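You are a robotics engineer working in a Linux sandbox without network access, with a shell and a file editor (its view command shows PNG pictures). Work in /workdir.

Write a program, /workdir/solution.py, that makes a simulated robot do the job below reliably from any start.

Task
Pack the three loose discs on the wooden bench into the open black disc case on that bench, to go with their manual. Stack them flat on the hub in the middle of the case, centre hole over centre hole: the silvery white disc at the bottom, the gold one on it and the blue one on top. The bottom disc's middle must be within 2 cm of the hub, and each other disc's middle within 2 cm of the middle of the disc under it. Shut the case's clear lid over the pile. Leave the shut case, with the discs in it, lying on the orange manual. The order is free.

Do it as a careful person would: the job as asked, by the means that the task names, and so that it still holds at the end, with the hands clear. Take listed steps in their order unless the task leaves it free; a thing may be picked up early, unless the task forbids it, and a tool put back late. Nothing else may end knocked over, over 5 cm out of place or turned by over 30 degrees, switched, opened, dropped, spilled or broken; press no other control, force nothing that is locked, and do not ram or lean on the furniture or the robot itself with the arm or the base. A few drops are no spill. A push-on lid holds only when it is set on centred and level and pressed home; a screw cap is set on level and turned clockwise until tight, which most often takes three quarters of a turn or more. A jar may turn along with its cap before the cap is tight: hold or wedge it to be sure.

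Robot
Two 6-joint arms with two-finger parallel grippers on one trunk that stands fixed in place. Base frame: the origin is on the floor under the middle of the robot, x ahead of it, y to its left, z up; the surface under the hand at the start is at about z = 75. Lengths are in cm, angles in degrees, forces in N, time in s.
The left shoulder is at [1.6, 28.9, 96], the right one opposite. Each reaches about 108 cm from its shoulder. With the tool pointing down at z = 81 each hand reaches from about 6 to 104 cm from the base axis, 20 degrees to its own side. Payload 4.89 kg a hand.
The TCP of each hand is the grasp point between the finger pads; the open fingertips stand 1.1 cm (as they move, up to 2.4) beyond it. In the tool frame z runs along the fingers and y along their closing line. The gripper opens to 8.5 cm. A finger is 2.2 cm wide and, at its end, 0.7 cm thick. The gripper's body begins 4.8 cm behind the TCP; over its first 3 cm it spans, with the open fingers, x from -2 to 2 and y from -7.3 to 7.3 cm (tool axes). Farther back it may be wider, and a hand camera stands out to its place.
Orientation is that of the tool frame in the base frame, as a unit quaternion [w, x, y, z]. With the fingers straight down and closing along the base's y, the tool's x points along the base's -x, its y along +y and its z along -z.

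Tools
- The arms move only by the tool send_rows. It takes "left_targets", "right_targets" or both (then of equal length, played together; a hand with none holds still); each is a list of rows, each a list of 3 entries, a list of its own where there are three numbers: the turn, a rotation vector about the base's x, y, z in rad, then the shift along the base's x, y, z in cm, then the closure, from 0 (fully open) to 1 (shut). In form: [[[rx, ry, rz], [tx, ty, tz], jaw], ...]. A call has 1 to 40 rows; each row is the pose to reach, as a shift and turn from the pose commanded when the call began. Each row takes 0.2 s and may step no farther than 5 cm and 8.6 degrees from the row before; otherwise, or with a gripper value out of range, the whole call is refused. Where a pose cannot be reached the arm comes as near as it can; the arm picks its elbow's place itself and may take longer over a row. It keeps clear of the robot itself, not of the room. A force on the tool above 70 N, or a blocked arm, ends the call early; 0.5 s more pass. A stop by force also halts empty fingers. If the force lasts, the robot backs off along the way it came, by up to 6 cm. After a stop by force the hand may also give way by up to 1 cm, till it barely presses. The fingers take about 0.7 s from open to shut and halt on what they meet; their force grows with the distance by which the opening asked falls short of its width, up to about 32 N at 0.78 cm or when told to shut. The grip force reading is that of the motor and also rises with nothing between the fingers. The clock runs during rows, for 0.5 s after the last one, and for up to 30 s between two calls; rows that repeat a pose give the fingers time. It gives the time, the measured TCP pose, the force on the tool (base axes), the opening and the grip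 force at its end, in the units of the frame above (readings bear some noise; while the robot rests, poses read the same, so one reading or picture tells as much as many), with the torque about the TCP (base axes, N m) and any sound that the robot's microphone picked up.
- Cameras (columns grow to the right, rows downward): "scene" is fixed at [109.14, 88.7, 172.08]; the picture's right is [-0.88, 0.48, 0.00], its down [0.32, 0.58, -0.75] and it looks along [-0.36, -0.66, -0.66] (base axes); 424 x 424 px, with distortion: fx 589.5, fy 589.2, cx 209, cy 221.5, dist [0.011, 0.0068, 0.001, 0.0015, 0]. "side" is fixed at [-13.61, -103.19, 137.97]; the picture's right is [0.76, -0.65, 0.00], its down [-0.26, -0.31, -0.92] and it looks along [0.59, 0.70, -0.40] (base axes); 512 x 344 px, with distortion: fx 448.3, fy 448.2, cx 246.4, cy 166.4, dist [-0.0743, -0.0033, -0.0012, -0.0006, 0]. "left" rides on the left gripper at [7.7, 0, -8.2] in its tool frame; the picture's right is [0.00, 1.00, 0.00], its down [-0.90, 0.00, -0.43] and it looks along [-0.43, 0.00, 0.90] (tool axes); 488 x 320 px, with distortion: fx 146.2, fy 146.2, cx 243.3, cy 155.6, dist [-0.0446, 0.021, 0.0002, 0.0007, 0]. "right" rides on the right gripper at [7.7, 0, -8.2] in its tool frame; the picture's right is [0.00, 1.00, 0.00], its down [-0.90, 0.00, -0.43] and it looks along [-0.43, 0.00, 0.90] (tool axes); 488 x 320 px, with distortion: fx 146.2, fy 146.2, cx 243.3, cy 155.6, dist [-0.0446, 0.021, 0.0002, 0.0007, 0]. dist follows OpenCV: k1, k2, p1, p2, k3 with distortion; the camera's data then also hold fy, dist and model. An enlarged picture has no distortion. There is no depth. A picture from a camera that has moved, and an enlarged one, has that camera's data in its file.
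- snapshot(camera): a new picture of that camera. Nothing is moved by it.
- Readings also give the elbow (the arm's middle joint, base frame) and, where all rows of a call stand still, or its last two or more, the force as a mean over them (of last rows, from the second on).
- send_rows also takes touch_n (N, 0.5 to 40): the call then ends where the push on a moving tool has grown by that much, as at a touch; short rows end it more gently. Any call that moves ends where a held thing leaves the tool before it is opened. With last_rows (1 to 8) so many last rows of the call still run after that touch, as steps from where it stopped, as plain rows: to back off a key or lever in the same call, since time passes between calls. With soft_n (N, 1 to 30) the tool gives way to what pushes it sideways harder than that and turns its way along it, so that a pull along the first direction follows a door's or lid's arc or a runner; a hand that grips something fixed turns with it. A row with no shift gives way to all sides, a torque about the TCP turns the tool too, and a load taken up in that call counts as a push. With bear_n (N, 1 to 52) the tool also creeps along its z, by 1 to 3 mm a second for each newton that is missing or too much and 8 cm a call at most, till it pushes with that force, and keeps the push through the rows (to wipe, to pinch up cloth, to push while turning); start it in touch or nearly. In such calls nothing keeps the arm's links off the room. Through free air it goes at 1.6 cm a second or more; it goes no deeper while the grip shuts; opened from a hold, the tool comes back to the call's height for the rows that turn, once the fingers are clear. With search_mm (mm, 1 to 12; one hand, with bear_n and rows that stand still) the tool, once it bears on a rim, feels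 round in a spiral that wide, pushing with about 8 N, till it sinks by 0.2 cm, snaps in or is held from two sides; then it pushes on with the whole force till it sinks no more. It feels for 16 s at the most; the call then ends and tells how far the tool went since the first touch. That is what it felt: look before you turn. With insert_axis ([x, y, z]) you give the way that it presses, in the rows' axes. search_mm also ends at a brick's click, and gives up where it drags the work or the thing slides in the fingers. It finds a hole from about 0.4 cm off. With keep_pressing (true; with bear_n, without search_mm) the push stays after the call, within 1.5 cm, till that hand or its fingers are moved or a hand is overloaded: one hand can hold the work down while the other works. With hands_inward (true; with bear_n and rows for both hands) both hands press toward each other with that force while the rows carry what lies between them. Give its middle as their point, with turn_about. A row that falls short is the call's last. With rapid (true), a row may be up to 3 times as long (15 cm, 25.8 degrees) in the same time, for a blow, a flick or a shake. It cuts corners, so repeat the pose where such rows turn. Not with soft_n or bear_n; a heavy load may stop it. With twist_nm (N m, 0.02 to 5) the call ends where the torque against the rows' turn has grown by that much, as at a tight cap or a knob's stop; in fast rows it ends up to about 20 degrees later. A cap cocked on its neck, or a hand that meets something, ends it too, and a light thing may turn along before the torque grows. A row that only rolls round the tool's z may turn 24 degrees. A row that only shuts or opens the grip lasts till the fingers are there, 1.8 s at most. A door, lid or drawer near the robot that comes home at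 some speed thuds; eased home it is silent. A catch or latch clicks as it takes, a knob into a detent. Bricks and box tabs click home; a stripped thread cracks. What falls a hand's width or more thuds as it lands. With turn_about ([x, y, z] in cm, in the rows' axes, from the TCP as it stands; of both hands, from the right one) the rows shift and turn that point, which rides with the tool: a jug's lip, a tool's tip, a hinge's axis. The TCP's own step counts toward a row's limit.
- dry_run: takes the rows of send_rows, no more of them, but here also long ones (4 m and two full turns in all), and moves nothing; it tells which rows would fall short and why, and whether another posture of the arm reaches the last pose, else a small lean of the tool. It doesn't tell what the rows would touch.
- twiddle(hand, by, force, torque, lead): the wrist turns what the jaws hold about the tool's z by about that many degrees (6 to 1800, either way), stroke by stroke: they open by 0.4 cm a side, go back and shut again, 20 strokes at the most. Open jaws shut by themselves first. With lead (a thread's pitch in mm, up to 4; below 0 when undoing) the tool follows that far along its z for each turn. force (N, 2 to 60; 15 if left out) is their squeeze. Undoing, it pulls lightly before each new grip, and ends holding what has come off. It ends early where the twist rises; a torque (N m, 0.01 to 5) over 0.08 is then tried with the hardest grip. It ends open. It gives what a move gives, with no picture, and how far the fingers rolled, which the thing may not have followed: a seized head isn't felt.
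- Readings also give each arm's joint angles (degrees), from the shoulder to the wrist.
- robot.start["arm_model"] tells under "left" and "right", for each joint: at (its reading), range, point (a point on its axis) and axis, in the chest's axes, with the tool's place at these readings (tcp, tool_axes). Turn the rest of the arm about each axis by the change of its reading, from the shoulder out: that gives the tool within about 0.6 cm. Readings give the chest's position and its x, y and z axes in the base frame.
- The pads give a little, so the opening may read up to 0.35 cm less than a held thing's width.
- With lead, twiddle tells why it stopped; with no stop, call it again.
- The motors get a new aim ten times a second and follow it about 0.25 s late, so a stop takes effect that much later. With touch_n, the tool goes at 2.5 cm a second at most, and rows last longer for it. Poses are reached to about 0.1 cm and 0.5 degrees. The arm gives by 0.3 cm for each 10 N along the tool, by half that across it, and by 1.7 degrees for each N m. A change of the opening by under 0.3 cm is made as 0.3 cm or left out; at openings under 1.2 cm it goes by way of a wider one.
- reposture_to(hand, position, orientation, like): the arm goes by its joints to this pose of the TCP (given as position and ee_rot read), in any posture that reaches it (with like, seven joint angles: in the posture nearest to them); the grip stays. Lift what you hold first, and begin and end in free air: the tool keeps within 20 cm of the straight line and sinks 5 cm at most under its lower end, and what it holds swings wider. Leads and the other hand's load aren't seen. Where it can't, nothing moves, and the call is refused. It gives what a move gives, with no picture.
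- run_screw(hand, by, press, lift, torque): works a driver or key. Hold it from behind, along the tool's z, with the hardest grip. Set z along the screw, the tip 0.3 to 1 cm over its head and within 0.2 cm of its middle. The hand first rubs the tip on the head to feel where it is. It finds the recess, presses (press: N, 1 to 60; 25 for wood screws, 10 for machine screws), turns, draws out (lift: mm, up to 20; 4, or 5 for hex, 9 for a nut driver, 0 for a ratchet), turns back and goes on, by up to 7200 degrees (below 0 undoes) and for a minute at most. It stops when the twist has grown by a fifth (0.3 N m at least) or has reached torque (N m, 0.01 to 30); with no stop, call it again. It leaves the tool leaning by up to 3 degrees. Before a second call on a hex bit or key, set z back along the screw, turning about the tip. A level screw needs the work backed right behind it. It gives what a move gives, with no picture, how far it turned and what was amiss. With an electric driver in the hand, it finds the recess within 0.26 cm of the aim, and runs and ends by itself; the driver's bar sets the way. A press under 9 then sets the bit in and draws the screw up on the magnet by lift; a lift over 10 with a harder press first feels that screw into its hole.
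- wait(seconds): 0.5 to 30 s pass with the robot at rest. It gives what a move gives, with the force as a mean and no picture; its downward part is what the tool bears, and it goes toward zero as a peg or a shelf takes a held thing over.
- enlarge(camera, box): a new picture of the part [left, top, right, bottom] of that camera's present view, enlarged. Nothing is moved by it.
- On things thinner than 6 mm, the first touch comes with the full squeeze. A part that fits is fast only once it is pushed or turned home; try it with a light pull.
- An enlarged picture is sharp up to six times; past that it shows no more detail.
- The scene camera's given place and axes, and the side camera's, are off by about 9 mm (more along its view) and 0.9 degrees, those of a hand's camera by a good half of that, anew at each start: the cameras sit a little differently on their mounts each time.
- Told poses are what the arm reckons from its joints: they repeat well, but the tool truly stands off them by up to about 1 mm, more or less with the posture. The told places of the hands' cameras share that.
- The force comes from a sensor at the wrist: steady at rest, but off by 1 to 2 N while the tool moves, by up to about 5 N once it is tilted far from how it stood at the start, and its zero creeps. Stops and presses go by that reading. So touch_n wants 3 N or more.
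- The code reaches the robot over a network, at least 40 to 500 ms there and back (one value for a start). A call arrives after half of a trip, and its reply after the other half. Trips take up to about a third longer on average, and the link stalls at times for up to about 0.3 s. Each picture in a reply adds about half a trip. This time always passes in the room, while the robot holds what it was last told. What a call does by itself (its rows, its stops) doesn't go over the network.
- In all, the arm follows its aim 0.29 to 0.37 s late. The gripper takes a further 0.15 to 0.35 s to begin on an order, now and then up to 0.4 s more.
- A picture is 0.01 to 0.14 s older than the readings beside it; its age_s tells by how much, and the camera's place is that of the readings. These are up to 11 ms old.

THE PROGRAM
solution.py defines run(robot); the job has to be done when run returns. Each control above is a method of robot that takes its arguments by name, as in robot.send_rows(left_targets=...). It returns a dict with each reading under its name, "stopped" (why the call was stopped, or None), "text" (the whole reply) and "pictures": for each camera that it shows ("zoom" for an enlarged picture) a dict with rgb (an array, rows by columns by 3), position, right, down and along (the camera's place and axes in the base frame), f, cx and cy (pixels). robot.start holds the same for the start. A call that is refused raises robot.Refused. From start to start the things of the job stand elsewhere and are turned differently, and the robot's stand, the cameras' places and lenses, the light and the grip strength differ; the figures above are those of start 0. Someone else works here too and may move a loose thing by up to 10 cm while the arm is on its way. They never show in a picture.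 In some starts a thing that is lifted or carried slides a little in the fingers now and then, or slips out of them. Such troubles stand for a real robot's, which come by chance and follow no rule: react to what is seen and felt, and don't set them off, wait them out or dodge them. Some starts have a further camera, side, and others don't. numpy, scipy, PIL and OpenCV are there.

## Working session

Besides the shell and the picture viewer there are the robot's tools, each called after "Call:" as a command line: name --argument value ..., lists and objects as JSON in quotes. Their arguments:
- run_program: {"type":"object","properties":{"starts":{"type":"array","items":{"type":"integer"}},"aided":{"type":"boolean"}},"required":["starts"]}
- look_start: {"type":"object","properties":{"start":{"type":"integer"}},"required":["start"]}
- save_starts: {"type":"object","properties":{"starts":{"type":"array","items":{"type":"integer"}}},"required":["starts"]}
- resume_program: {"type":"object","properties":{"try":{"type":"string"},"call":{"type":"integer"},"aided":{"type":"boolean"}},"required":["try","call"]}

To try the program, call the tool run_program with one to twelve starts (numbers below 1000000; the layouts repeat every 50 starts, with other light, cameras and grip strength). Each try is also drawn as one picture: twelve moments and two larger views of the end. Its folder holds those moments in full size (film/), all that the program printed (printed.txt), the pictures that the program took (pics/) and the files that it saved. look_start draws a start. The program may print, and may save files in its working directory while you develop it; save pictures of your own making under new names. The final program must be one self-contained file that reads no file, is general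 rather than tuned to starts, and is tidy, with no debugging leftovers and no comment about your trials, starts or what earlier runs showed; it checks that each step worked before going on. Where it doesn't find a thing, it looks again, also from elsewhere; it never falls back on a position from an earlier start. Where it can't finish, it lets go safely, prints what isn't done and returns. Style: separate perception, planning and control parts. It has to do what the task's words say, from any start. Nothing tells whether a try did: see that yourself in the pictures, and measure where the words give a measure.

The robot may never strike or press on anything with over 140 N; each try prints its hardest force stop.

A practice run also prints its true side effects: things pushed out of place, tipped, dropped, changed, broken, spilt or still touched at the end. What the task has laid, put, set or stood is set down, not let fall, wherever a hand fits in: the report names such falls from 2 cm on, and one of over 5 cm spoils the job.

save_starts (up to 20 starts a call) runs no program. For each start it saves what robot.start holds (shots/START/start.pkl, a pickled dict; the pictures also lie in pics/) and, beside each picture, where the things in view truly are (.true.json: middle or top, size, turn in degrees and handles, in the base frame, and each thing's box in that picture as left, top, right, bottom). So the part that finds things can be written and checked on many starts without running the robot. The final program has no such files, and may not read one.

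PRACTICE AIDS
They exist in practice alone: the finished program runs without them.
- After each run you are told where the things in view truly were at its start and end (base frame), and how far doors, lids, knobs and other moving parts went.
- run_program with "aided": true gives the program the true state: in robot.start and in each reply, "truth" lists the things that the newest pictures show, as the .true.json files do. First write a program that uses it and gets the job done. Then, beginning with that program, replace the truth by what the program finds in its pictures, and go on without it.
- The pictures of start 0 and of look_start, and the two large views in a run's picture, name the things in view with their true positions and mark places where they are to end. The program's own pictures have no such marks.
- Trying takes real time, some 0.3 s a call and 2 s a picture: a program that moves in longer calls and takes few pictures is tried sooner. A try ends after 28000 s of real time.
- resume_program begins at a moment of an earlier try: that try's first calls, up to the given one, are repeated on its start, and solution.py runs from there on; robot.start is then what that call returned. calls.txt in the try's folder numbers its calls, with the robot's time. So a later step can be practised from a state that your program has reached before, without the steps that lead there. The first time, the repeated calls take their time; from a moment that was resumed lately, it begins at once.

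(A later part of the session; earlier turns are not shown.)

Call:
run_program --starts '[102,103,104,105,106,107,108,109]' --aided true

```text
start 102: the program ran to its end; ended at 389 s after 220 calls; force stops 0; side effects: none; picture: runs/013_start102/film.png
truly, at the start (base frame, cm): blank silver disc middle [63.5, 10.5, 75.1], turned -67.0 degrees; silver disc case top [66.3, -10.6, 75.4], turned -159.0 degrees; blank gold disc middle [66.8, 26.5, 75.1], turned -159.0 degrees; library disc middle [62.7, 46.3, 75.1], turned -139.0 degrees; silver disc case lid middle [73.7, -8.6, 82.6], turned to 100.0 degrees (shut 0.0, open 120.0); silver disc case middle [66.8, -10.5, 75.4], turned -164.0 degrees; manual middle [60.7, -45.0, 75.8], turned -90.0 degrees; tape volume knob middle [83.5, 18.3, 77.9], turned to 135.0 degrees (shut 0.0, open 270.0); tape stop key middle [86.3, 19.3, 80.2], slid to -0.0 (shut 0.0, open 0.4); tape play key middle [86.3, 23.5, 80.2], slid to -0.0 (shut 0.0, open 0.4); tape rewind key middle [86.3, 27.7, 80.2], slid to -0.0 (shut 0.0, open 0.4)
truly, at the end (base frame, cm): blank silver disc middle [60.1, -44.8, 77.1], turned -68.0 degrees; silver disc case top [60.0, -44.8, 77.0], turned -176.0 degrees; blank gold disc middle [60.1, -44.8, 77.2], turned -160.0 degrees; library disc middle [60.1, -44.9, 77.3], turned -143.0 degrees; silver disc case lid middle [59.8, -44.8, 77.5], turned to -0.0 degrees (shut 0.0, open 120.0); silver disc case middle [60.5, -44.8, 77.0], turned 179.0 degrees; manual middle [60.7, -45.0, 75.8], turned -90.0 degrees; front contact spring middle [88.9, -38.5, 77.3], slid to -0.0 (shut 0.0, open 0.4); rechargeable battery middle [86.0, -32.5, 75.7], turned -85.0 degrees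; battery charger middle [89.7, -41.0, 76.4], turned -90.0 degrees; trinket dish middle [90.0, -52.0, 76.2], turned -90.0 degrees; rear contact spring middle [91.6, -38.5, 77.3], slid to -0.0 (shut 0.0, open 0.4); rechargeable battery middle [90.0, -32.5, 75.7], turned -97.0 degrees; metronome arm middle [99.0, -52.5, 88.5], turned to 0.0 degrees (shut 0.0, open 35.0); top c piano key middle [89.2, -22.3, 78.0], turned to -0.0 degrees (shut 0.0, open 4.0); high b piano key middle [88.8, -20.2, 78.0], turned to -0.0 degrees (shut 0.0, open 4.0)
truly, parts that move: silver disc case lid turns from 0 (shut) to 120 (open) degrees: 100 at the start, -0 to 100.4 on the way, -0 at the end; tape volume knob turns from 0 (shut) to 270 (open) degrees: 135 at the start, 135 to 135 on the way, 135 at the end; tape stop key slides from 0 (shut) to 4 (open) mm: -0 at the start, -0 to -0 on the way, -0 at the end; tape play key slides from 0 (shut) to 4 (open) mm: -0 at the start, -0 to -0 on the way, -0 at the end; tape rewind key slides from 0 (shut) to 4 (open) mm: -0 at the start, -0 to -0 on the way, -0 at the end; main fader slides from 0 (shut) to 60 (open) mm: 0 at the start, 0 to 0 on the way, 0 at the end; tape player lid turns from 0 (shut) to 90 (open) degrees: -0 at the start, -0 to -0 on the way, -0 at the end; tape fader slides from 0 (shut) to 60 (open) mm: 0 at the start, 0 to 0 on the way, 0 at the end
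While trying to pack the silver disc: the case has moved | While trying to pack the gold disc: the case doesn't show | The discs are in the shut case, which lies on the manual. real 309

start 103: the program ran to its end; ended at 458 s after 206 calls; force stops 0; side effects: blank tipped; blank on the floor; blank was dropped, not set down; picture: runs/013_start103/film.png
truly, at the start (base frame, cm): blank silver disc middle [71.5, 6.9, 75.1], turned 85.0 degrees; silver disc case top [65.9, -22.3, 75.4], turned 92.0 degrees; blank gold disc middle [65.6, 21.9, 75.1], turned -58.0 degrees; library disc middle [62.3, 44.2, 75.1], turned 157.0 degrees; silver disc case lid middle [65.5, -30.0, 82.6], turned to 100.0 degrees (shut 0.0, open 120.0); silver disc case middle [65.9, -22.8, 75.4], turned 87.0 degrees; manual middle [60.7, -45.0, 75.8], turned -90.0 degrees; tape volume knob middle [83.5, 18.3, 77.9], turned to 135.0 degrees (shut 0.0, open 270.0); rechargeable battery middle [86.0, -32.5, 75.7], turned -85.0 degrees; front contact spring middle [88.9, -38.5, 77.3], slid to -0.0 (shut 0.0, open 0.4); tape stop key middle [86.3, 19.3, 80.2], slid to -0.0 (shut 0.0, open 0.4); tape play key middle [86.3, 23.5, 80.2], slid to -0.0 (shut 0.0, open 0.4); battery charger middle [89.7, -41.0, 76.4], turned -90.0 degrees; tape rewind key middle [86.3, 27.7, 80.2], slid to -0.0 (shut 0.0, open 0.4); rear contact spring middle [91.6, -38.5, 77.3], slid to -0.0 (shut 0.0, open 0.4); rechargeable battery middle [90.0, -32.5, 75.7], turned -97.0 degrees
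truly, at the end (base frame, cm): blank silver disc middle [86.9, 0.6, 0.1], turned 89.0 degrees; silver disc case top [62.6, -14.1, 75.4], turned -176.0 degrees; blank gold disc middle [65.6, 21.9, 75.1], turned -58.0 degrees; library disc middle [62.3, 44.2, 75.1], turned 157.0 degrees; silver disc case lid middle [70.3, -14.2, 82.6], turned to 100.1 degrees (shut 0.0, open 120.0); silver disc case middle [63.1, -14.1, 75.4], turned 179.0 degrees; manual middle [60.7, -45.0, 75.8], turned -90.0 degrees; tape play key middle [86.3, 23.5, 80.2], slid to -0.0 (shut 0.0, open 0.4); tape rewind key middle [86.3, 27.7, 80.2], slid to -0.0 (shut 0.0, open 0.4); tape stop key middle [86.3, 19.3, 80.2], slid to -0.0 (shut 0.0, open 0.4); tape volume knob middle [83.5, 18.3, 77.9], turned to 135.0 degrees (shut 0.0, open 270.0); main fader middle [86.7, 37.8, 80.2], slid to 0.0 (shut 0.0, open 6.0); tape player lid middle [93.8, 23.5, 80.1], turned to -0.0 degrees (shut 0.0, open 90.0); tape fader middle [86.7, 43.0, 80.2], slid to 0.0 (shut 0.0, open 6.0); rechargeable battery middle [86.0, -32.5, 75.7], turned -85.0 degrees; low c piano key middle [88.8, 8.4, 78.0], turned to -0.0 degrees (shut 0.0, open 4.0)
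truly, parts that move: silver disc case lid turns from 0 (shut) to 120 (open) degrees: 100 at the start, 100 to 100.1 on the way, 100.1 at the end; tape volume knob turns from 0 (shut) to 270 (open) degrees: 135 at the start, 135 to 135 on the way, 135 at the end; front contact spring slides from 0 (shut) to 4 (open) mm: -0 at the start, -0 to -0 on the way, -0 at the end; tape stop key slides from 0 (shut) to 4 (open) mm: -0 at the start, -0 to -0 on the way, -0 at the end; tape play key slides from 0 (shut) to 4 (open) mm: -0 at the start, -0 to -0 on the way, -0 at the end; tape rewind key slides from 0 (shut) to 4 (open) mm: -0 at the start, -0 to -0 on the way, -0 at the end; rear contact spring slides from 0 (shut) to 4 (open) mm: -0 at the start, -0 to -0 on the way, -0 at the end; main fader slides from 0 (shut) to 60 (open) mm: 0 at the start, 0 to 0 on the way, 0 at the end
ile trying to pack the silver disc: the silver disc doesn't show | While trying to pack the silver disc: the silver disc doesn't show | While trying to pack the silver disc: the silver disc doesn't show | While trying to pack the silver disc: the silver disc doesn't show | While trying to pack the silver disc: the silver disc doesn't show | While trying to pack the silver disc: the silver disc doesn't show | While trying to pack the silver disc: the silver disc doesn't show | While trying to pack the silver disc: the silver disc doesn't show | Stopped, as I couldn't pack the silver disc: the silver disc isn't packed; the gold disc isn't packed; the blue disc isn't packed; the lid isn't shut; real 292

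start 104: the program ran to its end; ended at 342 s after 194 calls; force stops 0; side effects: none; picture: runs/013_start104/film.png
truly, at the start (base frame, cm): blank silver disc middle [73.6, 7.4, 75.1], turned 69.0 degrees; silver disc case top [70.7, -10.6, 75.4], turned 52.0 degrees; blank gold disc middle [71.1, 21.8, 75.1], turned -95.0 degrees; library disc middle [74.1, 37.9, 75.1], turned 171.0 degrees; silver disc case lid middle [65.5, -16.2, 82.6], turned to 100.0 degrees (shut 0.0, open 120.0); silver disc case middle [70.4, -10.9, 75.4], turned 47.0 degrees; manual middle [60.7, -45.0, 75.8], turned -90.0 degrees; tape volume knob middle [83.5, 18.3, 77.9], turned to 135.0 degrees (shut 0.0, open 270.0)
truly, at the end (base frame, cm): blank silver disc middle [60.1, -45.0, 77.1], turned 68.0 degrees; silver disc case top [60.1, -45.0, 77.0], turned -176.0 degrees; blank gold disc middle [60.1, -45.0, 77.2], turned -79.0 degrees; library disc middle [60.0, -45.0, 77.3], turned 179.0 degrees; silver disc case lid middle [59.8, -45.0, 77.5], turned to -0.0 degrees (shut 0.0, open 120.0); silver disc case middle [60.6, -45.0, 77.0], turned 179.0 degrees; manual middle [60.7, -45.0, 75.8], turned -90.0 degrees; rechargeable battery middle [86.0, -32.5, 75.7], turned -85.0 degrees; battery charger middle [89.7, -41.0, 76.4], turned -90.0 degrees; trinket dish middle [90.0, -52.0, 76.2], turned -90.0 degrees; rechargeable battery middle [90.0, -32.5, 75.7], turned -97.0 degrees; metronome arm middle [99.0, -52.5, 88.5], turned to 0.0 degrees (shut 0.0, open 35.0); top c piano key middle [89.2, -22.3, 78.0], turned to -0.0 degrees (shut 0.0, open 4.0); high b piano key middle [88.8, -20.2, 78.0], turned to -0.0 degrees (shut 0.0, open 4.0); high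 a piano key middle [88.2, -17.9, 78.0], turned to -0.0 degrees (shut 0.0, open 4.0); tape fader middle [86.7, 43.0, 80.2], slid to 0.0 (shut 0.0, open 6.0)
truly, parts that move: silver disc case lid turns from 0 (shut) to 120 (open) degrees: 100 at the start, -0 to 100.2 on the way, -0 at the end; tape volume knob turns from 0 (shut) to 270 (open) degrees: 135 at the start, 135 to 135 on the way, 135 at the end; tape play key slides from 0 (shut) to 4 (open) mm: -0 at the start, -0 to -0 on the way, -0 at the end; tape rewind key slides from 0 (shut) to 4 (open) mm: -0 at the start, -0 to -0 on the way, -0 at the end; tape stop key slides from 0 (shut) to 4 (open) mm: -0 at the start, -0 to -0 on the way, -0 at the end; main fader slides from 0 (shut) to 60 (open) mm: 0 at the start, 0 to 0 on the way, 0 at the end; tape player lid turns from 0 (shut) to 90 (open) degrees: -0 at the start, -0 to -0 on the way, -0 at the end; tape fader slides from 0 (shut) to 60 (open) mm: 0 at the start, 0 to 0 on the way, 0 at the end
The discs are in the shut case, which lies on the manual. real 259

start 105: the program ran to its end; ended at 550 s after 284 calls; force stops 0; side effects: none; picture: runs/013_start105/film.png
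truly, at the start (base frame, cm): blank silver disc middle [68.0, 6.8, 75.1], turned -109.0 degrees; silver disc case top [73.6, -17.0, 75.4], turned 104.0 degrees; blank gold disc middle [80.1, 22.6, 75.1], turned 81.0 degrees; library disc middle [72.2, 39.5, 75.1], turned -107.0 degrees; silver disc case lid middle [74.8, -24.6, 82.6], turned to 100.0 degrees (shut 0.0, open 120.0); silver disc case middle [73.7, -17.5, 75.4], turned 99.0 degrees; manual middle [65.7, -45.0, 75.8], turned -90.0 degrees; rechargeable battery middle [91.0, -32.5, 75.7], turned -85.0 degrees; top c piano key middle [94.2, -22.3, 78.0], turned to -0.0 degrees (shut 0.0, open 4.0); tape volume knob middle [88.5, 18.3, 77.9], turned to 135.0 degrees (shut 0.0, open 270.0); high b piano key middle [93.8, -20.2, 78.0], turned to -0.0 degrees (shut 0.0, open 4.0); high a piano key middle [93.2, -17.9, 78.0], turned to -0.0 degrees (shut 0.0, open 4.0); rechargeable battery middle [95.0, -32.5, 75.7], turned -97.0 degrees; battery charger middle [94.7, -41.0, 76.4], turned -90.0 degrees; tape stop key middle [91.3, 19.3, 80.2], slid to -0.0 (shut 0.0, open 0.4); high g piano key middle [93.2, -15.7, 78.0], turned to -0.0 degrees (shut 0.0, open 4.0)
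truly, at the end (base frame, cm): blank silver disc middle [65.1, -44.7, 77.1], turned -106.0 degrees; silver disc case top [65.0, -44.7, 77.0], turned -176.0 degrees; blank gold disc middle [65.1, -44.7, 77.2], turned 88.0 degrees; library disc middle [65.0, -44.7, 77.3], turned -103.0 degrees; silver disc case lid middle [64.7, -44.7, 77.5], turned to -0.0 degrees (shut 0.0, open 120.0); silver disc case middle [65.5, -44.7, 77.0], turned 179.0 degrees; manual middle [65.8, -45.0, 75.8], turned -91.0 degrees; rechargeable battery middle [91.0, -32.5, 75.7], turned -85.0 degrees; battery charger middle [94.7, -41.0, 76.4], turned -90.0 degrees; trinket dish middle [95.0, -52.0, 76.2], turned -90.0 degrees; rechargeable battery middle [95.0, -32.5, 75.7], turned -97.0 degrees; metronome arm middle [104.0, -52.5, 88.5], turned to 0.0 degrees (shut 0.0, open 35.0); top c piano key middle [94.2, -22.3, 78.0], turned to -0.0 degrees (shut 0.0, open 4.0); tape fader middle [91.7, 43.0, 80.2], slid to 0.0 (shut 0.0, open 6.0); aux fader middle [91.7, 47.6, 80.2], slid to 0.0 (shut 0.0, open 6.0); mic fader middle [91.7, 52.2, 80.2], slid to 0.0 (shut 0.0, open 6.0)
truly, parts that move: silver disc case lid turns from 0 (shut) to 120 (open) degrees: 100 at the start, -0 to 100.3 on the way, -0 at the end; top c piano key turns from 0 (shut) to 4 (open) degrees: -0 at the start, -0 to -0 on the way, -0 at the end; tape volume knob turns from 0 (shut) to 270 (open) degrees: 135 at the start, 135 to 135 on the way, 135 at the end; high b piano key turns from 0 (shut) to 4 (open) degrees: -0 at the start, -0 to -0 on the way, -0 at the end; high a piano key turns from 0 (shut) to 4 (open) degrees: -0 at the start, -0 to -0 on the way, -0 at the end; tape stop key slides from 0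 (shut) to 4 (open) mm: -0 at the start, -0 to -0 on the way, -0 at the end; high g piano key turns from 0 (shut) to 4 (open) degrees: -0 at the start, -0 to -0 on the way, -0 at the end; tape play key slides from 0 (shut) to 4 (open) mm: -0 at the start, -0 to -0 on the way, -0 at the end
solution.py:395: RuntimeWarning: divide by zero encountered in log
  return float(np.log(spine(1) / spine(-1)) + np.log(hub(1) / hub(-1)))
fingers didn't come down in the case | While trying to lay the case on the manual: the fingers didn't come down in the case | While trying to lay the case on the manual: the fingers didn't come down in the case | While trying to lay the case on the manual: the fingers didn't come down in the case | While trying to lay the case on the manual: the fingers didn't come down in the case | While trying to lay the case on the manual: the fingers didn't come down in the case | While trying to lay the case on the manual: the fingers didn't come down in the case | While trying to lay the case on the manual: the fingers didn't come down in the case | Stopped, as I couldn't lay the case on the manual: . real 441

start 106: the program ran to its end; ended at 356 s after 197 calls; force stops 0; side effects: none; picture: runs/013_start106/film.png
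truly, at the start (base frame, cm): blank silver disc middle [63.1, 3.3, 75.1], turned 156.0 degrees; silver disc case top [66.7, -21.5, 75.4], turned -57.0 degrees; blank gold disc middle [69.6, 22.3, 75.1], turned 98.0 degrees; library disc middle [65.8, 43.2, 75.1], turned -162.0 degrees; silver disc case lid middle [63.1, -14.7, 82.6], turned to 100.0 degrees (shut 0.0, open 120.0); silver disc case middle [66.5, -21.0, 75.4], turned -62.0 degrees; manual middle [60.7, -45.0, 75.8], turned -90.0 degrees; rechargeable battery middle [86.0, -32.5, 75.7], turned -85.0 degrees; front contact spring middle [88.9, -38.5, 77.3], slid to -0.0 (shut 0.0, open 0.4); battery charger middle [89.7, -41.0, 76.4], turned -90.0 degrees; top c piano key middle [89.2, -22.3, 78.0], turned to -0.0 degrees (shut 0.0, open 4.0); rechargeable battery middle [90.0, -32.5, 75.7], turned -97.0 degrees; rear contact spring middle [91.6, -38.5, 77.3], slid to -0.0 (shut 0.0, open 0.4); high b piano key middle [88.8, -20.2, 78.0], turned to -0.0 degrees (shut 0.0, open 4.0); high a piano key middle [88.2, -17.9, 78.0], turned to -0.0 degrees (shut 0.0, open 4.0); high g piano key middle [88.2, -15.7, 78.0], turned to -0.0 degrees (shut 0.0, open 4.0)
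truly, at the end (base frame, cm): blank silver disc middle [60.1, -44.8, 77.1], turned 152.0 degrees; silver disc case top [60.1, -44.8, 77.0], turned -176.0 degrees; blank gold disc middle [60.1, -44.8, 77.2], turned 94.0 degrees; library disc middle [60.2, -44.9, 77.3], turned -166.0 degrees; silver disc case lid middle [59.8, -44.8, 77.5], turned to -0.0 degrees (shut 0.0, open 120.0); silver disc case middle [60.6, -44.8, 77.0], turned 179.0 degrees; manual middle [60.7, -45.0, 75.8], turned -90.0 degrees; front contact spring middle [88.9, -38.5, 77.3], slid to -0.0 (shut 0.0, open 0.4); rechargeable battery middle [86.0, -32.5, 75.7], turned -85.0 degrees; battery charger middle [89.7, -41.0, 76.4], turned -90.0 degrees; trinket dish middle [90.0, -52.0, 76.2], turned -90.0 degrees; rear contact spring middle [91.6, -38.5, 77.3], slid to -0.0 (shut 0.0, open 0.4); rechargeable battery middle [90.0, -32.5, 75.7], turned -97.0 degrees; metronome arm middle [99.0, -52.5, 88.5], turned to 0.0 degrees (shut 0.0, open 35.0); top c piano key middle [89.2, -22.3, 78.0], turned to -0.0 degrees (shut 0.0, open 4.0); high b piano key middle [88.8, -20.2, 78.0], turned to -0.0 degrees (shut 0.0, open 4.0)
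truly, parts that move: silver disc case lid turns from 0 (shut) to 120 (open) degrees: 100 at the start, -0 to 100.3 on the way, -0 at the end; front contact spring slides from 0 (shut) to 4 (open) mm: -0 at the start, -0 to -0 on the way, -0 at the end; top c piano key turns from 0 (shut) to 4 (open) degrees: -0 at the start, -0 to -0 on the way, -0 at the end; rear contact spring slides from 0 (shut) to 4 (open) mm: -0 at the start, -0 to -0 on the way, -0 at the end; high b piano key turns from 0 (shut) to 4 (open) degrees: -0 at the start, -0 to -0 on the way, -0 at the end; high a piano key turns from 0 (shut) to 4 (open) degrees: -0 at the start, -0 to -0 on the way, -0 at the end; high g piano key turns from 0 (shut) to 4 (open) degrees: -0 at the start, -0 to -0 on the way, -0 at the end; tape play key slides from 0 (shut) to 4 (open) mm: -0 at the start, -0 to -0 on the way, -0 at the end
The discs are in the shut case, which lies on the manual. real 267

start 107: the program ran to its end; ended at 381 s after 222 calls; force stops 0; side effects: none; picture: runs/013_start107/film.png
truly, at the start (base frame, cm): blank silver disc middle [75.8, 3.9, 75.1], turned -90.0 degrees; silver disc case top [66.8, -21.4, 75.4], turned 143.0 degrees; blank gold disc middle [72.9, 24.8, 75.1], turned -87.0 degrees; library disc middle [68.3, 43.6, 75.1], turned 15.0 degrees; silver disc case lid middle [72.5, -26.5, 82.6], turned to 100.0 degrees (shut 0.0, open 120.0); silver disc case middle [67.2, -21.7, 75.4], turned 138.0 degrees; manual middle [60.7, -45.0, 75.8], turned -90.0 degrees; rechargeable battery middle [86.0, -32.5, 75.7], turned -85.0 degrees; battery charger middle [89.7, -41.0, 76.4], turned -90.0 degrees; rechargeable battery middle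 [90.0, -32.5, 75.7], turned -97.0 degrees; top c piano key middle [89.2, -22.3, 78.0], turned to -0.0 degrees (shut 0.0, open 4.0)
truly, at the end (base frame, cm): blank silver disc middle [60.1, -44.9, 77.1], turned -88.0 degrees; silver disc case top [60.0, -44.9, 77.0], turned -176.0 degrees; blank gold disc middle [60.1, -44.9, 77.2], turned -78.0 degrees; library disc middle [60.1, -44.9, 77.3], turned 20.0 degrees; silver disc case lid middle [59.8, -44.8, 77.5], turned to -0.0 degrees (shut 0.0, open 120.0); silver disc case middle [60.5, -44.9, 77.0], turned 179.0 degrees; manual middle [60.7, -45.0, 75.8], turned -90.0 degrees; rechargeable battery middle [86.0, -32.5, 75.7], turned -85.0 degrees; battery charger middle [89.7, -41.0, 76.4], turned -90.0 degrees; trinket dish middle [90.0, -52.0, 76.2], turned -90.0 degrees; rechargeable battery middle [90.0, -32.5, 75.7], turned -97.0 degrees; metronome arm middle [99.0, -52.5, 88.5], turned to 0.0 degrees (shut 0.0, open 35.0); top c piano key middle [89.2, -22.3, 78.0], turned to -0.0 degrees (shut 0.0, open 4.0); high b piano key middle [88.8, -20.2, 78.0], turned to -0.0 degrees (shut 0.0, open 4.0); high a piano key middle [88.2, -17.9, 78.0], turned to -0.0 degrees (shut 0.0, open 4.0); tape fader middle [86.7, 43.0, 80.2], slid to 0.0 (shut 0.0, open 6.0)
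truly, parts that move: silver disc case lid turns from 0 (shut) to 120 (open) degrees: 100 at the start, -0 to 100.2 on the way, -0 at the end; top c piano key turns from 0 (shut) to 4 (open) degrees: -0 at the start, -0 to -0 on the way, -0 at the end; tape play key slides from 0 (shut) to 4 (open) mm: -0 at the start, -0 to -0 on the way, -0 at the end; tape rewind key slides from 0 (shut) to 4 (open) mm: -0 at the start, -0 to -0 on the way, -0 at the end; tape stop key slides from 0 (shut) to 4 (open) mm: -0 at the start, -0 to -0 on the way, -0 at the end; tape volume knob turns from 0 (shut) to 270 (open) degrees: 135 at the start, 135 to 135 on the way, 135 at the end; main fader slides from 0 (shut) to 60 (open) mm: 0 at the start, 0 to 0 on the way, 0 at the end; tape player lid turns from 0 (shut) to 90 (open) degrees: -0 at the start, -0 to -0 on the way, -0 at the end
While trying to pack the gold disc: it isn't clear which side of the case has the hinge | While trying to pack the gold disc: it isn't clear which side of the case has the hinge | The discs are in the shut case, which lies on the manual. real 297

start 108: the program ran to its end; ended at 204 s after 117 calls; force stops 0; side effects: none; picture: runs/013_start108/film.png
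truly, at the start (base frame, cm): blank silver disc middle [59.6, 5.4, 75.1], turned 83.0 degrees; silver disc case top [60.5, -19.9, 75.4], turned 148.0 degrees; blank gold disc middle [69.5, 27.9, 75.1], turned 74.0 degrees; library disc middle [67.1, 44.5, 75.1], turned -169.0 degrees; silver disc case lid middle [66.7, -24.5, 82.6], turned to 100.0 degrees (shut 0.0, open 120.0); silver disc case middle [60.9, -20.2, 75.4], turned 143.0 degrees; manual middle [55.7, -40.0, 75.8], turned -90.0 degrees; rechargeable battery middle [81.0, -27.5, 75.7], turned -85.0 degrees; battery charger middle [84.7, -36.0, 76.4], turned -90.0 degrees; rechargeable battery middle [85.0, -27.5, 75.7], turned -97.0 degrees; top c piano key middle [84.2, -17.3, 78.0], turned to -0.0 degrees (shut 0.0, open 4.0); high b piano key middle [83.8, -15.2, 78.0], turned to -0.0 degrees (shut 0.0, open 4.0); metronome arm middle [94.0, -47.5, 88.5], turned to 0.0 degrees (shut 0.0, open 35.0); high a piano key middle [83.2, -12.9, 78.0], turned to -0.0 degrees (shut 0.0, open 4.0); high a sharp piano key middle [86.6, -14.0, 78.6], turned to -0.0 degrees (shut 0.0, open 4.0); high g piano key middle [83.2, -10.7, 78.0], turned to -0.0 degrees (shut 0.0, open 4.0)
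truly, at the end (base frame, cm): blank silver disc middle [57.8, -14.4, 75.5], turned 82.0 degrees; silver disc case top [57.8, -14.4, 75.4], turned -176.0 degrees; blank gold disc middle [53.9, -14.2, 75.9], turned 77.0 degrees; library disc middle [67.1, 44.5, 75.1], turned -169.0 degrees; silver disc case lid middle [65.5, -14.6, 82.6], turned to 100.1 degrees (shut 0.0, open 120.0); silver disc case middle [58.3, -14.4, 75.4], turned 179.0 degrees; manual middle [55.7, -40.0, 75.8], turned -90.0 degrees; high a piano key middle [83.2, -12.9, 78.0], turned to -0.0 degrees (shut 0.0, open 4.0); high g piano key middle [83.2, -10.7, 78.0], turned to -0.0 degrees (shut 0.0, open 4.0); high b piano key middle [83.8, -15.2, 78.0], turned to -0.0 degrees (shut 0.0, open 4.0); top c piano key middle [84.2, -17.3, 78.0], turned to -0.0 degrees (shut 0.0, open 4.0); high f piano key middle [83.8, -8.4, 78.0], turned to -0.0 degrees (shut 0.0, open 4.0); high e piano key middle [83.8, -6.5, 78.0], turned to -0.0 degrees (shut 0.0, open 4.0); high d piano key middle [83.2, -4.2, 78.0], turned to -0.0 degrees (shut 0.0, open 4.0); high a sharp piano key middle [86.6, -14.0, 78.6], turned to -0.0 degrees (shut 0.0, open 4.0); high g sharp piano key middle [86.6, -11.8, 78.6], turned to -0.0 degrees (shut 0.0, open 4.0)
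truly, parts that move: silver disc case lid turns from 0 (shut) to 120 (open) degrees: 100 at the start, 100 to 100.1 on the way, 100.1 at the end; top c piano key turns from 0 (shut) to 4 (open) degrees: -0 at the start, -0 to -0 on the way, -0 at the end; high b piano key turns from 0 (shut) to 4 (open) degrees: -0 at the start, -0 to -0 on the way, -0 at the end; metronome arm turns from 0 (shut) to 35 (open) degrees: 0 at the start, 0 to 0 on the way, 0 at the end; high a piano key turns from 0 (shut) to 4 (open) degrees: -0 at the start, -0 to -0 on the way, -0 at the end; high a sharp piano key turns from 0 (shut) to 4 (open) degrees: -0 at the start, -0 to -0 on the way, -0 at the end; high g piano key turns from 0 (shut) to 4 (open) degrees: -0 at the start, -0 to -0 on the way, -0 at the end; tape stop key slides from 0 (shut) to 4 (open) mm: -0 at the start, -0 to -0 on the way, -0 at the end
t there (stopped in row 2 (right hand): the arm was blocked (arm near the robot's body); t | While trying to pack the gold disc: the right hand didn't get there (stopped in row 2 (right hand): the arm was blocked (arm near the robot's body); t | While trying to pack the gold disc: the right hand didn't get there (stopped in row 1 (right hand): the arm was blocked (arm near the robot's body); t | While trying to pack the gold disc: the right hand didn't get there (stopped in row 1 (right hand): the arm was blocked (arm near the robot's body); t | Stopped, as I couldn't pack the gold disc: the gold disc isn't packed; the blue disc isn't packed; the lid isn't shut; the case isn't on the manual. real 137

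start 109: the program ran to its end; ended at 494 s after 230 calls; force stops 0; side effects: none; picture: runs/013_start109/film.png
truly, at the start (base frame, cm): blank silver disc middle [73.1, -1.8, 75.1], turned 93.0 degrees; silver disc case top [71.0, -24.2, 75.4], turned 112.0 degrees; blank gold disc middle [69.4, 17.2, 75.1], turned -3.0 degrees; library disc middle [75.4, 34.9, 75.1], turned 133.0 degrees; silver disc case lid middle [73.2, -31.6, 82.6], turned to 100.0 degrees (shut 0.0, open 120.0); silver disc case middle [71.1, -24.7, 75.4], turned 107.0 degrees; manual middle [65.7, -50.0, 75.8], turned -90.0 degrees; tape volume knob middle [88.5, 13.3, 77.9], turned to 135.0 degrees (shut 0.0, open 270.0); tape play key middle [91.3, 18.5, 80.2], slid to -0.0 (shut 0.0, open 0.4); tape stop key middle [91.3, 14.3, 80.2], slid to -0.0 (shut 0.0, open 0.4); tape rewind key middle [91.3, 22.7, 80.2], slid to -0.0 (shut 0.0, open 0.4); main fader middle [91.7, 32.8, 80.2], slid to 0.0 (shut 0.0, open 6.0); low c piano key middle [93.8, 3.4, 78.0], turned to -0.0 degrees (shut 0.0, open 4.0); tape fader middle [91.7, 38.0, 80.2], slid to 0.0 (shut 0.0, open 6.0); low d piano key middle [93.2, 1.1, 78.0], turned to -0.0 degrees (shut 0.0, open 4.0); tape player lid middle [98.8, 18.5, 80.1], turned to -0.0 degrees (shut 0.0, open 90.0)
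truly, at the end (base frame, cm): blank silver disc middle [64.9, -49.7, 77.1], turned 93.0 degrees; silver disc case top [64.9, -49.8, 77.0], turned -176.0 degrees; blank gold disc middle [64.9, -49.8, 77.2], turned -2.0 degrees; library disc middle [65.0, -49.8, 77.3], turned 145.0 degrees; silver disc case lid middle [64.6, -49.8, 77.5], turned to -0.0 degrees (shut 0.0, open 120.0); silver disc case middle [65.4, -49.8, 77.0], turned 179.0 degrees; manual middle [65.7, -50.0, 75.8], turned -90.0 degrees; front contact spring middle [93.9, -43.5, 77.3], slid to -0.0 (shut 0.0, open 0.4); rechargeable battery middle [91.0, -37.5, 75.7], turned -85.0 degrees; battery charger middle [94.8, -46.0, 76.4], turned -90.0 degrees; trinket dish middle [95.0, -57.0, 76.2], turned -90.0 degrees; rear contact spring middle [96.6, -43.5, 77.3], slid to -0.0 (shut 0.0, open 0.4); rechargeable battery middle [95.0, -37.5, 75.7], turned -97.0 degrees; metronome arm middle [104.0, -57.5, 88.5], turned to 0.0 degrees (shut 0.0, open 35.0); top c piano key middle [94.2, -27.3, 78.0], turned to -0.0 degrees (shut 0.0, open 4.0); high b piano key middle [93.8, -25.2, 78.0], turned to -0.0 degrees (shut 0.0, open 4.0)
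truly, parts that move: silver disc case lid turns from 0 (shut) to 120 (open) degrees: 100 at the start, -0 to 100.2 on the way, -0 at the end; tape volume knob turns from 0 (shut) to 270 (open) degrees: 135 at the start, 135 to 135 on the way, 135 at the end; tape play key slides from 0 (shut) to 4 (open) mm: -0 at the start, -0 to -0 on the way, -0 at the end; tape stop key slides from 0 (shut) to 4 (open) mm: -0 at the start, -0 to -0 on the way, -0 at the end; tape rewind key slides from 0 (shut) to 4 (open) mm: -0 at the start, -0 to -0 on the way, -0 at the end; main fader slides from 0 (shut) to 60 (open) mm: 0 at the start, 0 to 0 on the way, 0 at the end; low c piano key turns from 0 (shut) to 4 (open) degrees: -0 at the start, -0 to -0 on the way, -0 at the end; tape fader slides from 0 (shut) to 60 (open) mm: 0 at the start, 0 to 0 on the way, 0 at the end
While trying to pack the gold disc: the gold disc has moved | While trying to pack the gold disc: it isn't clear which side of the case has the hinge | While trying to pack the blue disc: the blue disc has moved | The discs are in the shut case, which lies on the manual. real 374
```

```bash
cd /workdir; cat > lg.sh <<'E'
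# usage: lg.sh run from to
awk -v a=$2 -v b=$3 '/^[0-9]+ /{n=$1} n>=a&&n<=b' runs/$1/log.txt | grep -v -E '^[0-9]+ (snap|enla) [^<]*$' | sed -e 's/ send / /; s/review_case\///; s/slide_towards\///; s/bring_to_edge\///; s/locate_//; s/search\/look\/fly/look/; s/\.0,0)>/)>/g; s/descend_to_touch/dtt/' | { [ -n "$F" ] && cat || sed 's/ F\[[^]]*\]//'; } | cut -c1-${W:-190}
E
grep -n "While" runs/013_start103/log.txt | head -3 | cut -c1-200;  bash lg.sh 013_start103 20 75
```

```text
70:## While trying to pack the silver disc: the silver disc doesn't show
85:## While trying to pack the silver disc: the silver disc doesn't show
100:## While trying to pack the silver disc: the silver disc doesn't show
21 survey/case/look t43 r n13 p[68.83,-22.79,94.98] w8.53
24 pack/presser/use/park/fly t46 l n5 p[54.79,45.04,105.0] w8.53
## DBG hinge 2.83 0 False [-0. -0.] -0.00 0.82
27 pack/station_case/slide_case/touch/fly t52 r n19 p[65.87,-22.25,77.63] w8.53
28 pack/station_case/slide_case/touch/dtt t54 r n7 p[65.91,-22.18,76.49] w8.53 TOUCH
## DBG case surface 75.42 75.40 0.39 -0.10 [ 0.04 -0.06]
30 pack/station_case/slide_case/drag t60 r n28 p[62.72,-14.07,76.45] w8.57 <C ([63.4,-14.2,75.4],173)>
31 pack/presser/use/park/fly t65 r n17 p[54.62,-44.94,104.77] w8.53 <C ([63.4,-14.1,75.4],174)>
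32 pack/case/look t70 l n19 p[66.09,-13.99,94.97] w8.53
## DBG hinge 5.97 0 False [ 0.25 -0.03] -6.07 0.92
35 pack/station_case/slide_case/touch/fly t73 l n9 p[62.91,-13.97,77.57] w8.53
36 pack/station_case/slide_case/touch/dtt t75 l n7 p[62.98,-14.0,76.47] w8.53 TOUCH
## DBG case surface 75.40 75.40 0.36 -0.04 [ 0.06 -0.11]
38 pack/station_case/slide_case/drag t78 l n6 p[62.66,-13.98,76.46] w8.53 <C ([63.1,-14.1,75.4],179)>
39 pack/case/look t80 l n9 p[66.09,-13.99,94.73] w8.53
## DBG hinge 6.18 0 False [-0.03 -0.03] -0.66 0.86
42 pack/level_hand/park/fly t86 l n19 p[54.71,45.02,104.99] w8.53
43 pack/level_hand/fly t88 r n9 p[49.99,-24.99,107.99] w8.53
44 repo pack/level_hand/reposture t92 r n0 p[42.01,-14.94,101.98] w8.53
45 pack/level_hand t96 r n13 p[50.72,-28.27,75.6] w2.18
46 pack/disc/look t100 l n15 p[74.5,7.02,95.0] w8.53
48 pack/slide_disc/touch/fly t103 l n9 p[72.54,7.0,78.58] w3.4 <S ([63.7,2.1,75.1],86)>
49 pack/slide_disc/touch/dtt t105 l n7 p[72.51,7.04,77.34] w3.4 TOUCH <S ([63.6,2.1,75.1],86)>
## DBG disc surface 75.02 0.22 -0.77 [-0.47  0.27]
51 pack/slide_disc/drag t112 l n25 p[60.23,5.51,77.37] w3.47 <S ([54.2,0.7,75.1],91)>
52 pack/disc/look t114 l n9 p[62.02,5.55,94.72] w8.53 heard: thud <S ([86.9,0.6,0.1],89.0,180)>
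54 pack/disc/look t117 l n7 p[67.79,10.02,105.07] w8.53
56 pack/disc/look t120 l n9 p[68.08,-13.52,104.95] w8.53
58 pack/disc/look t125 l n19 p[67.72,44.93,105.03] w8.53
60 pack/disc/look t130 l n15 p[62.43,88.59,95.03] w8.53
62 pack/disc/look t135 l n21 p[71.79,24.91,104.97] w8.53
## While trying to pack the silver disc: the silver disc doesn't show
64 pack/case/look t140 l n15 p[66.08,-13.96,95.02] w8.53
## DBG hinge 6.32 0 False [0.03 0.01] 0.01 0.92
67 pack/disc/look t147 l n29 p[62.43,88.49,95.0] w8.53
69 pack/disc/look t153 l n23 p[67.74,9.92,105.0] w8.53
71 pack/disc/look t156 l n9 p[68.09,-13.5,104.98] w8.53
73 pack/disc/look t161 l n19 p[67.81,45.0,105.01] w8.53
75 pack/disc/look t164 l n9 p[71.76,24.99,105.05] w8.53
```

```bash
cd /workdir; for r in runs/013_*; do echo $r; grep -h "DBG disc surf" $r/log.txt | cut -d' ' -f5- | tr '\n' '|' | sed 's/  */ /g'; echo; grep -h "DBG case surf" $r/log.txt | cut -d' ' -f5- | head -7| tr '\n' '|' | sed 's/  */ /g'; echo; done
```

```text
runs/013_start102
75.15 0.45 0.07 [0.09 0.04]|75.14 0.45 0.07 [0.15 0.03]|75.14 0.43 0.09 [0.15 0.05]|75.13 0.44 0.07 [0.11 0.01]|75.13 0.43 0.05 [0.1 0.03]|
75.38 75.40 0.12 0.40 [ 0.58 -0.69]|75.44 75.40 0.42 -0.05 [-0.12 -0.05]|76.06 76.05 0.42 -0.16 [0.01 0.01]|77.67 77.65 0.41 -0.23 [-0.18 -0.05]|
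runs/013_start103
75.02 0.22 -0.77 [-0.47 0.27]|
75.42 75.40 0.39 -0.10 [ 0.04 -0.06]|75.40 75.40 0.36 -0.04 [ 0.06 -0.11]|
runs/013_start104
75.06 0.45 0.11 [ 0.13 -0.03]|75.06 0.39 0.12 [ 0.19 -0.01]|75.07 0.45 0.11 [0.14 0.02]|75.07 0.39 0.11 [ 0.14 -0.01]|75.08 0.45 0.09 [0.08 0.02]|75.09 0.39 0.10 [0.13 0.01]|
75.33 75.40 0.36 -0.02 [0.04 0.07]|75.98 76.05 0.33 -0.22 [-0.14 0.01]|77.66 77.65 0.35 -0.17 [-0.03 -0.04]|
runs/013_start105
75.15 0.45 0.05 [ 0.09 -0.01]|75.12 0.51 0.07 [ 0.11 -0.05]|75.14 0.44 0.05 [0.09 0. ]|75.12 0.47 0.05 [ 0.07 -0. ]|75.13 0.43 0.05 [ 0.06 -0.02]|
75.38 75.40 0.42 -0.08 [0.15 0.02]|76.03 76.05 0.38 -0.17 [-0.03 0.09]|77.30 76.05 0.16 -0.23 [-0.24 0.03]|77.33 76.05 0.35 0.27 [0.41 0.29]|77.23 76.05 0.38 0.20 [0.34 0.24]|77.21 76.05 0.34 0.24 [0.41 0.16]|77.32 76.05 0.38 0.26 [0.32 0.06]|
runs/013_start106
75.12 0.43 0.07 [ 0.2 -0.03]|75.13 0.47 0.08 [ 0.13 -0.01]|75.12 0.43 0.07 [ 0.13 -0. ]|75.14 0.46 0.06 [0.06 0.02]|75.12 0.43 0.05 [ 0.15 -0.05]|
75.32 75.40 0.42 -0.08 [ 0.11 -0.29]|76.03 76.05 0.41 -0.21 [-0.04 0.01]|77.58 77.65 0.35 -0.14 [-0.19 0.05]|
runs/013_start107
75.13 0.51 0.03 [0.05 0.04]|75.13 0.45 0.05 [0.05 0.01]|75.13 0.49 0.05 [0.07 0.07]|75.13 0.43 0.05 [0.11 0. ]|75.12 0.21 0.36 [ 0.54 -0.12]|75.12 0.45 0.04 [0.06 0.01]|75.13 0.43 0.04 [ 0.05 -0. ]|
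75.48 75.40 0.40 -0.06 [0.03 0. ]|76.03 76.05 0.41 -0.19 [-0.07 0.07]|77.70 77.65 0.38 -0.06 [0.04 0.08]|
runs/013_start108
75.09 0.47 0.09 [ 0.12 -0.03]|75.09 0.45 0.07 [0.11 0.01]|75.09 0.52 0.08 [0.13 0.02]|75.10 0.45 0.07 [0.12 0.01]|
75.40 75.40 0.40 -0.05 [ 0.06 -0.05]|
runs/013_start109
75.25 0.43 -0.02 [-0.07 0.02]|75.23 0.47 -0.00 [0.06 0.1 ]|75.25 0.47 -0.01 [-0.05 0.02]|75.22 0.47 -0.02 [-0.05 0.02]|75.23 0.16 0.25 [ 0.78 -0.16]|75.24 0.51 -0.03 [-0.12 0.01]|75.20 0.47 -0.01 [-0.05 0.03]|
75.40 75.40 0.40 -0.03 [-0.05 0.01]|76.13 76.05 0.42 -0.19 [-0.16 -0.07]|77.64 77.65 0.35 -0.16 [-0.12 -0.09]|
```

```bash
cd /workdir; for r in 102 105 107 108 109; do echo == $r; grep -B3 "While" runs/013_start$r/log.txt | grep -v '^--' | head -9| sed 's/ F\[[^]]*\]//' | cut -c1-210; done
```

```text
== 102
29 send pack/station_case/slide_towards/slide_case/touch/descend_to_touch t52 l n7 p[66.4,-10.66,76.45] w8.51 TOUCH <C ([69.6,-17.3,75.4],-147.0,0)>
30 snap pack/station_case/slide_towards/slide_case/snapshot
## DBG case surface 75.38 75.40 0.12 0.40 [ 0.58 -0.69]
## While trying to pack the silver disc: the case has moved
122 snap pack/review_case/locate_case/search/look/snapshot
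123 send pack/review_case/locate_case/search/look/fly t223 l n15 p[66.31,-14.12,95.0] w8.51
124 snap pack/review_case/locate_case/search/look/snapshot
## While trying to pack the gold disc: the case doesn't show
== 105
## DBG thickness 1.04
169 send shelve/carry_case/shift t337 r n6 p[58.26,-20.04,77.85] w1.04 <S ([64.8,-14.1,77.7],-105.0,0)> <G ([64.8,-14.1,77.9],89.0,0)> <B ([64.7,-14.2,78.0],-102.0,0)> <C ([65.2,-14.1,77.7],180.0,0)>
170 send shelve/carry_case/shift t340 r n17 p[57.02,-40.06,77.91] w1.04 <S ([63.6,-34.1,77.8],-105.0,0)> <G ([63.6,-34.2,78.0],89.0,0)> <B ([63.5,-34.2,78.1],-103.0,0)> <C ([64.0,-34.1,77.8],180.0,0)>
## While trying to lay the case on the manual: the right hand didn't get there (out of reach)
188 send shelve/slide_towards/slide_case/touch/descend_to_touch t378 r n7 p[63.27,-35.28,78.37] w8.51 TOUCH
189 snap shelve/slide_towards/slide_case/snapshot
## DBG case surface 77.30 76.05 0.16 -0.23 [-0.24  0.03]
## While trying to lay the case on the manual: the fingers didn't come down in the case
195 send shelve/slide_towards/slide_case/touch/descend_to_touch t390 r n7 p[63.48,-34.23,78.4] w8.66 TOUCH <S ([63.5,-33.6,76.4],-105.0,8)> <G ([63.5,-33.6,76.5],89.0,8)> <B ([63.4,-33.7,76.7],-103.0,8)> <C ([6
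== 107
109 send pack/review_case/locate_case/look/fly t194 l n21 p[65.51,-17.04,95.03] w8.53
110 snap pack/review_case/locate_case/look/snapshot
111 enla pack/review_case/locate_case/close_up
## While trying to pack the gold disc: it isn't clear which side of the case has the hinge
122 send pack/review_case/locate_case/look/fly t213 l n21 p[65.5,-16.98,95.0] w8.53
123 snap pack/review_case/locate_case/look/snapshot
124 enla pack/review_case/locate_case/close_up
## While trying to pack the gold disc: it isn't clear which side of the case has the hinge
== 108
103 send pack/carry_disc/let_go/set_jaw t190 r n3 p[48.13,-15.89,75.98] w1.68 <G ([53.9,-14.2,75.9],77.0,0)>
104 send pack/carry_disc/let_go/shift t192 r n6 p[45.62,-18.45,76.0] w1.68
105 send pack/review_case/presser/use/park/stand_before/shift t194 r n6 p[45.57,-26.84,75.57] w1.68
## While trying to pack the gold disc: the right hand didn't get there (out of reach)
106 send pack/review_case/presser/use/park/stand_before/shift t195 r n3 p[45.57,-26.88,75.56] w1.68 STOP stopped in row 2 (ri.. body); the commanded pose is now the measured one
## While trying to pack the gold disc: the right hand didn't get there (stopped in row 2 (right hand): the arm was blocked (arm near the robot's body); the commanded pose is now the measured one)
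107 send pack/review_case/presser/use/park/stand_before/shift t196 r n3 p[45.57,-26.86,75.56] w1.68 STOP stopped in row 1 (ri.. body); the commanded pose is now the measured one
## While trying to pack the gold disc: the right hand didn't get there (stopped in row 1 (right hand): the arm was blocked (arm near the robot's body); the commanded pose is now the measured one)
108 send pack/review_case/presser/use/park/stand_before/shift t196 r n3 p[45.56,-26.86,75.56] w1.68 STOP stopped in row 1 (ri.. body); the commanded pose is now the measured one
== 109
100 send pack/carry_disc/stand_before/shift t227 r n16 p[56.39,11.97,75.18] w2.08
101 send pack/carry_disc/locate_disc/search/look/fly t229 l n5 p[67.7,16.14,94.96] w8.52
102 snap pack/carry_disc/locate_disc/search/look/snapshot
## While trying to pack the gold disc: the gold disc has moved
128 send pack/review_case/locate_case/look/fly t283 l n21 p[69.93,-16.46,95.01] w8.52
129 snap pack/review_case/locate_case/look/snapshot
130 enla pack/review_case/locate_case/close_up
## While trying to pack the gold disc: it isn't clear which side of the case has the hinge
145 send pack/bring_to_edge/slide_towards/slide_disc/touch/descend_to_touch t315 l n7 p[76.25,35.02,77.55] w3.4 TOUCH
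```

```bash
cd /workdir; head -c 600 runs/013_start108/calls.txt; echo; grep -n -E "^ *(105|106)\b" runs/013_start108/calls.txt | cut -c1-600; cat kin.py | head -60; bash lg.sh 013_start108 36 106 | grep -E ' r n' | cut -c1-110
```

```text
1 0.1 s snapshot
2 0.3 s snapshot
3 2.6 s send_rows
4 2.8 s snapshot
5 4.6 s send_rows
6 4.7 s snapshot
7 7.9 s send_rows
8 11.3 s send_rows
9 11.5 s snapshot
10 14.9 s send_rows
11 15.1 s snapshot
12 18.6 s send_rows
13 18.7 s snapshot
14 22.9 s send_rows
15 27.2 s send_rows
16 27.3 s snapshot
17 30.7 s send_rows
18 30.8 s snapshot
19 34.2 s send_rows
20 34.4 s snapshot
21 39.2 s send_rows
22 39.4 s snapshot
23 39.9 s enlarge
24 42.9 s send_rows
25 47.9 s send_rows
26 48.0 s snapshot
27 48.3 s enlarge
28 51.8 s send_rows
29 53.6 s send_rows
30 53.8 s snapshot
31 57.8 s send_rows
32 60.4 s sen
105:105 194.1 s send_rows
106:106 194.9 s send_rows
import numpy as np, pickle
from scipy.spatial.transform import Rotation as Rot
from scipy.optimize import least_squares
s=pickle.load(open('shots/0/start.pkl','rb'))
M=s['arm_model']; C=np.array(s['chest position'])
def fk(h,q):
    m=M[h]; R=np.eye(3); t=np.zeros(3); pts=[]
    for i in range(7):
        p=np.array(m['point'][i]); pts.append(R@p+t+C)
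        a=np.array(m['axis'][i])
        if not a.any(): continue
        r=Rot.from_rotvec(a/np.linalg.norm(a)*np.radians(q[i]-m['at'][i])).as_matrix()
        t=R@(p-r@p)+t; R=R@r
    return R@np.array(m['tcp'])+t+C, R@np.array(m['tool_axes']).T, pts
def ik(h,p,Rt,n=40):
    m=M[h]; idx=[0,1,3,4,5,6]; lo=np.array([m['range'][i][0] for i in idx]); hi=np.array([m['range'][i][1] for i in idx])
    def full(x):
        q=np.zeros(7); q[idx]=x; return q
    def f(x):
        P,R,_=fk(h,full(x)); return np.r_[P-p,20*Rot.from_matrix(R@Rt.T).as_rotvec()]
    out=[]; rng=np.random.default_rng(0)
    for k in range(n):
        r=least_squares(f,rng.uniform(lo,hi),bounds=(lo,hi),max_nfev=60)
        if r.cost<1e-3 and not any(np.abs(full(r.x)-o).max()<2 for o in out): out.append(full(r.x))
    return out
def level(yaw,cam):
    z=np.array([np.cos(np.radians(yaw)),np.sin(np.radians(yaw)),0]); y=np.array([0,0,1.])*cam
    return np.c_[np.cross(y,z),y,z]
if __name__=='__main__':
    np.set_printoptions(precision=0,suppress=True,linewidth=200)
    for h,p,yaw in [('right',[50,-45,76],0),('right',[50,-20,76],0),('right',[50,0,76],0),('right',[50,0,76],30),('left',[50,-20,76],0),('left',[50,-20,76],-30),('left',[50,-45,76],-30),('left',[50,30,76],0)]:
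        print(h,p,yaw)
        for q in ik(h,np.array(p),level(yaw,1),25):
            print('   ',q,[x for x in fk(h,q)[2][3:]])
36 pack/level_hand/fly t68 r n9 p[50.0,-24.98,107.96] w8.5
37 repo pack/level_hand/reposture t72 r n0 p[41.98,-15.0,102.0] w8.5
38 pack/level_hand t75 r n12 p[45.63,-28.45,75.54] w2.13
53 pack/carry_disc/stand_before/shift t104 r n12 p[45.82,0.99,75.18] w2.13
55 pack/carry_disc/pinch/shift t106 r n5 p[48.32,3.56,75.1] w2.13
56 pack/carry_disc/pinch/set_jaw t108 r n3 p[48.32,3.56,75.09] w0.1
57 pack/carry_disc/shift t110 r n4 p[48.32,3.55,76.64] w0.1 <S ([54.2,5.2,76.7],82)>
61 pack/carry_disc/shift t116 r n11 p[48.0,-15.84,76.64] w0.1 <S ([53.9,-14.2,76.7],82)>
63 pack/carry_disc/shift t117 r n4 p[48.07,-15.9,75.92] w0.1 <S ([53.9,-14.3,75.9],82)>
64 pack/carry_disc/let_go/set_jaw t119 r n3 p[48.06,-15.9,75.92] w1.68
65 pack/carry_disc/let_go/shift t121 r n6 p[45.49,-18.41,75.95] w1.68
66 pack/presser/use/park/stand_before/shift t123 r n6 p[45.62,-28.59,75.54] w1.68
91 pack/carry_disc/stand_before/shift t170 r n19 p[45.93,22.09,75.16] w2.06
94 pack/carry_disc/pinch/shift t174 r n6 p[48.49,24.66,75.08] w2.06
95 pack/carry_disc/pinch/set_jaw t176 r n3 p[48.51,24.68,75.18] w0.17 <G ([54.3,26.3,75.2],77)>
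96 pack/carry_disc/shift t177 r n4 p[48.48,24.69,76.66] w0.17 <G ([54.3,26.3,76.7],77)>
100 pack/carry_disc/shift t187 r n22 p[48.07,-15.79,76.64] w0.17 <G ([53.9,-14.2,76.7],77)>
102 pack/carry_disc/shift t188 r n4 p[48.13,-15.89,75.98] w0.17 <G ([53.9,-14.2,76.0],77)>
103 pack/carry_disc/let_go/set_jaw t190 r n3 p[48.13,-15.89,75.98] w1.68 <G ([53.9,-14.2,75.9],77)>
104 pack/carry_disc/let_go/shift t192 r n6 p[45.62,-18.45,76.0] w1.68
105 pack/presser/use/park/stand_before/shift t194 r n6 p[45.57,-26.84,75.57] w1.68
106 pack/presser/use/park/stand_before/shift t195 r n3 p[45.57,-26.88,75.56] w1.68 STOP stopped in row 2 (ri..
```

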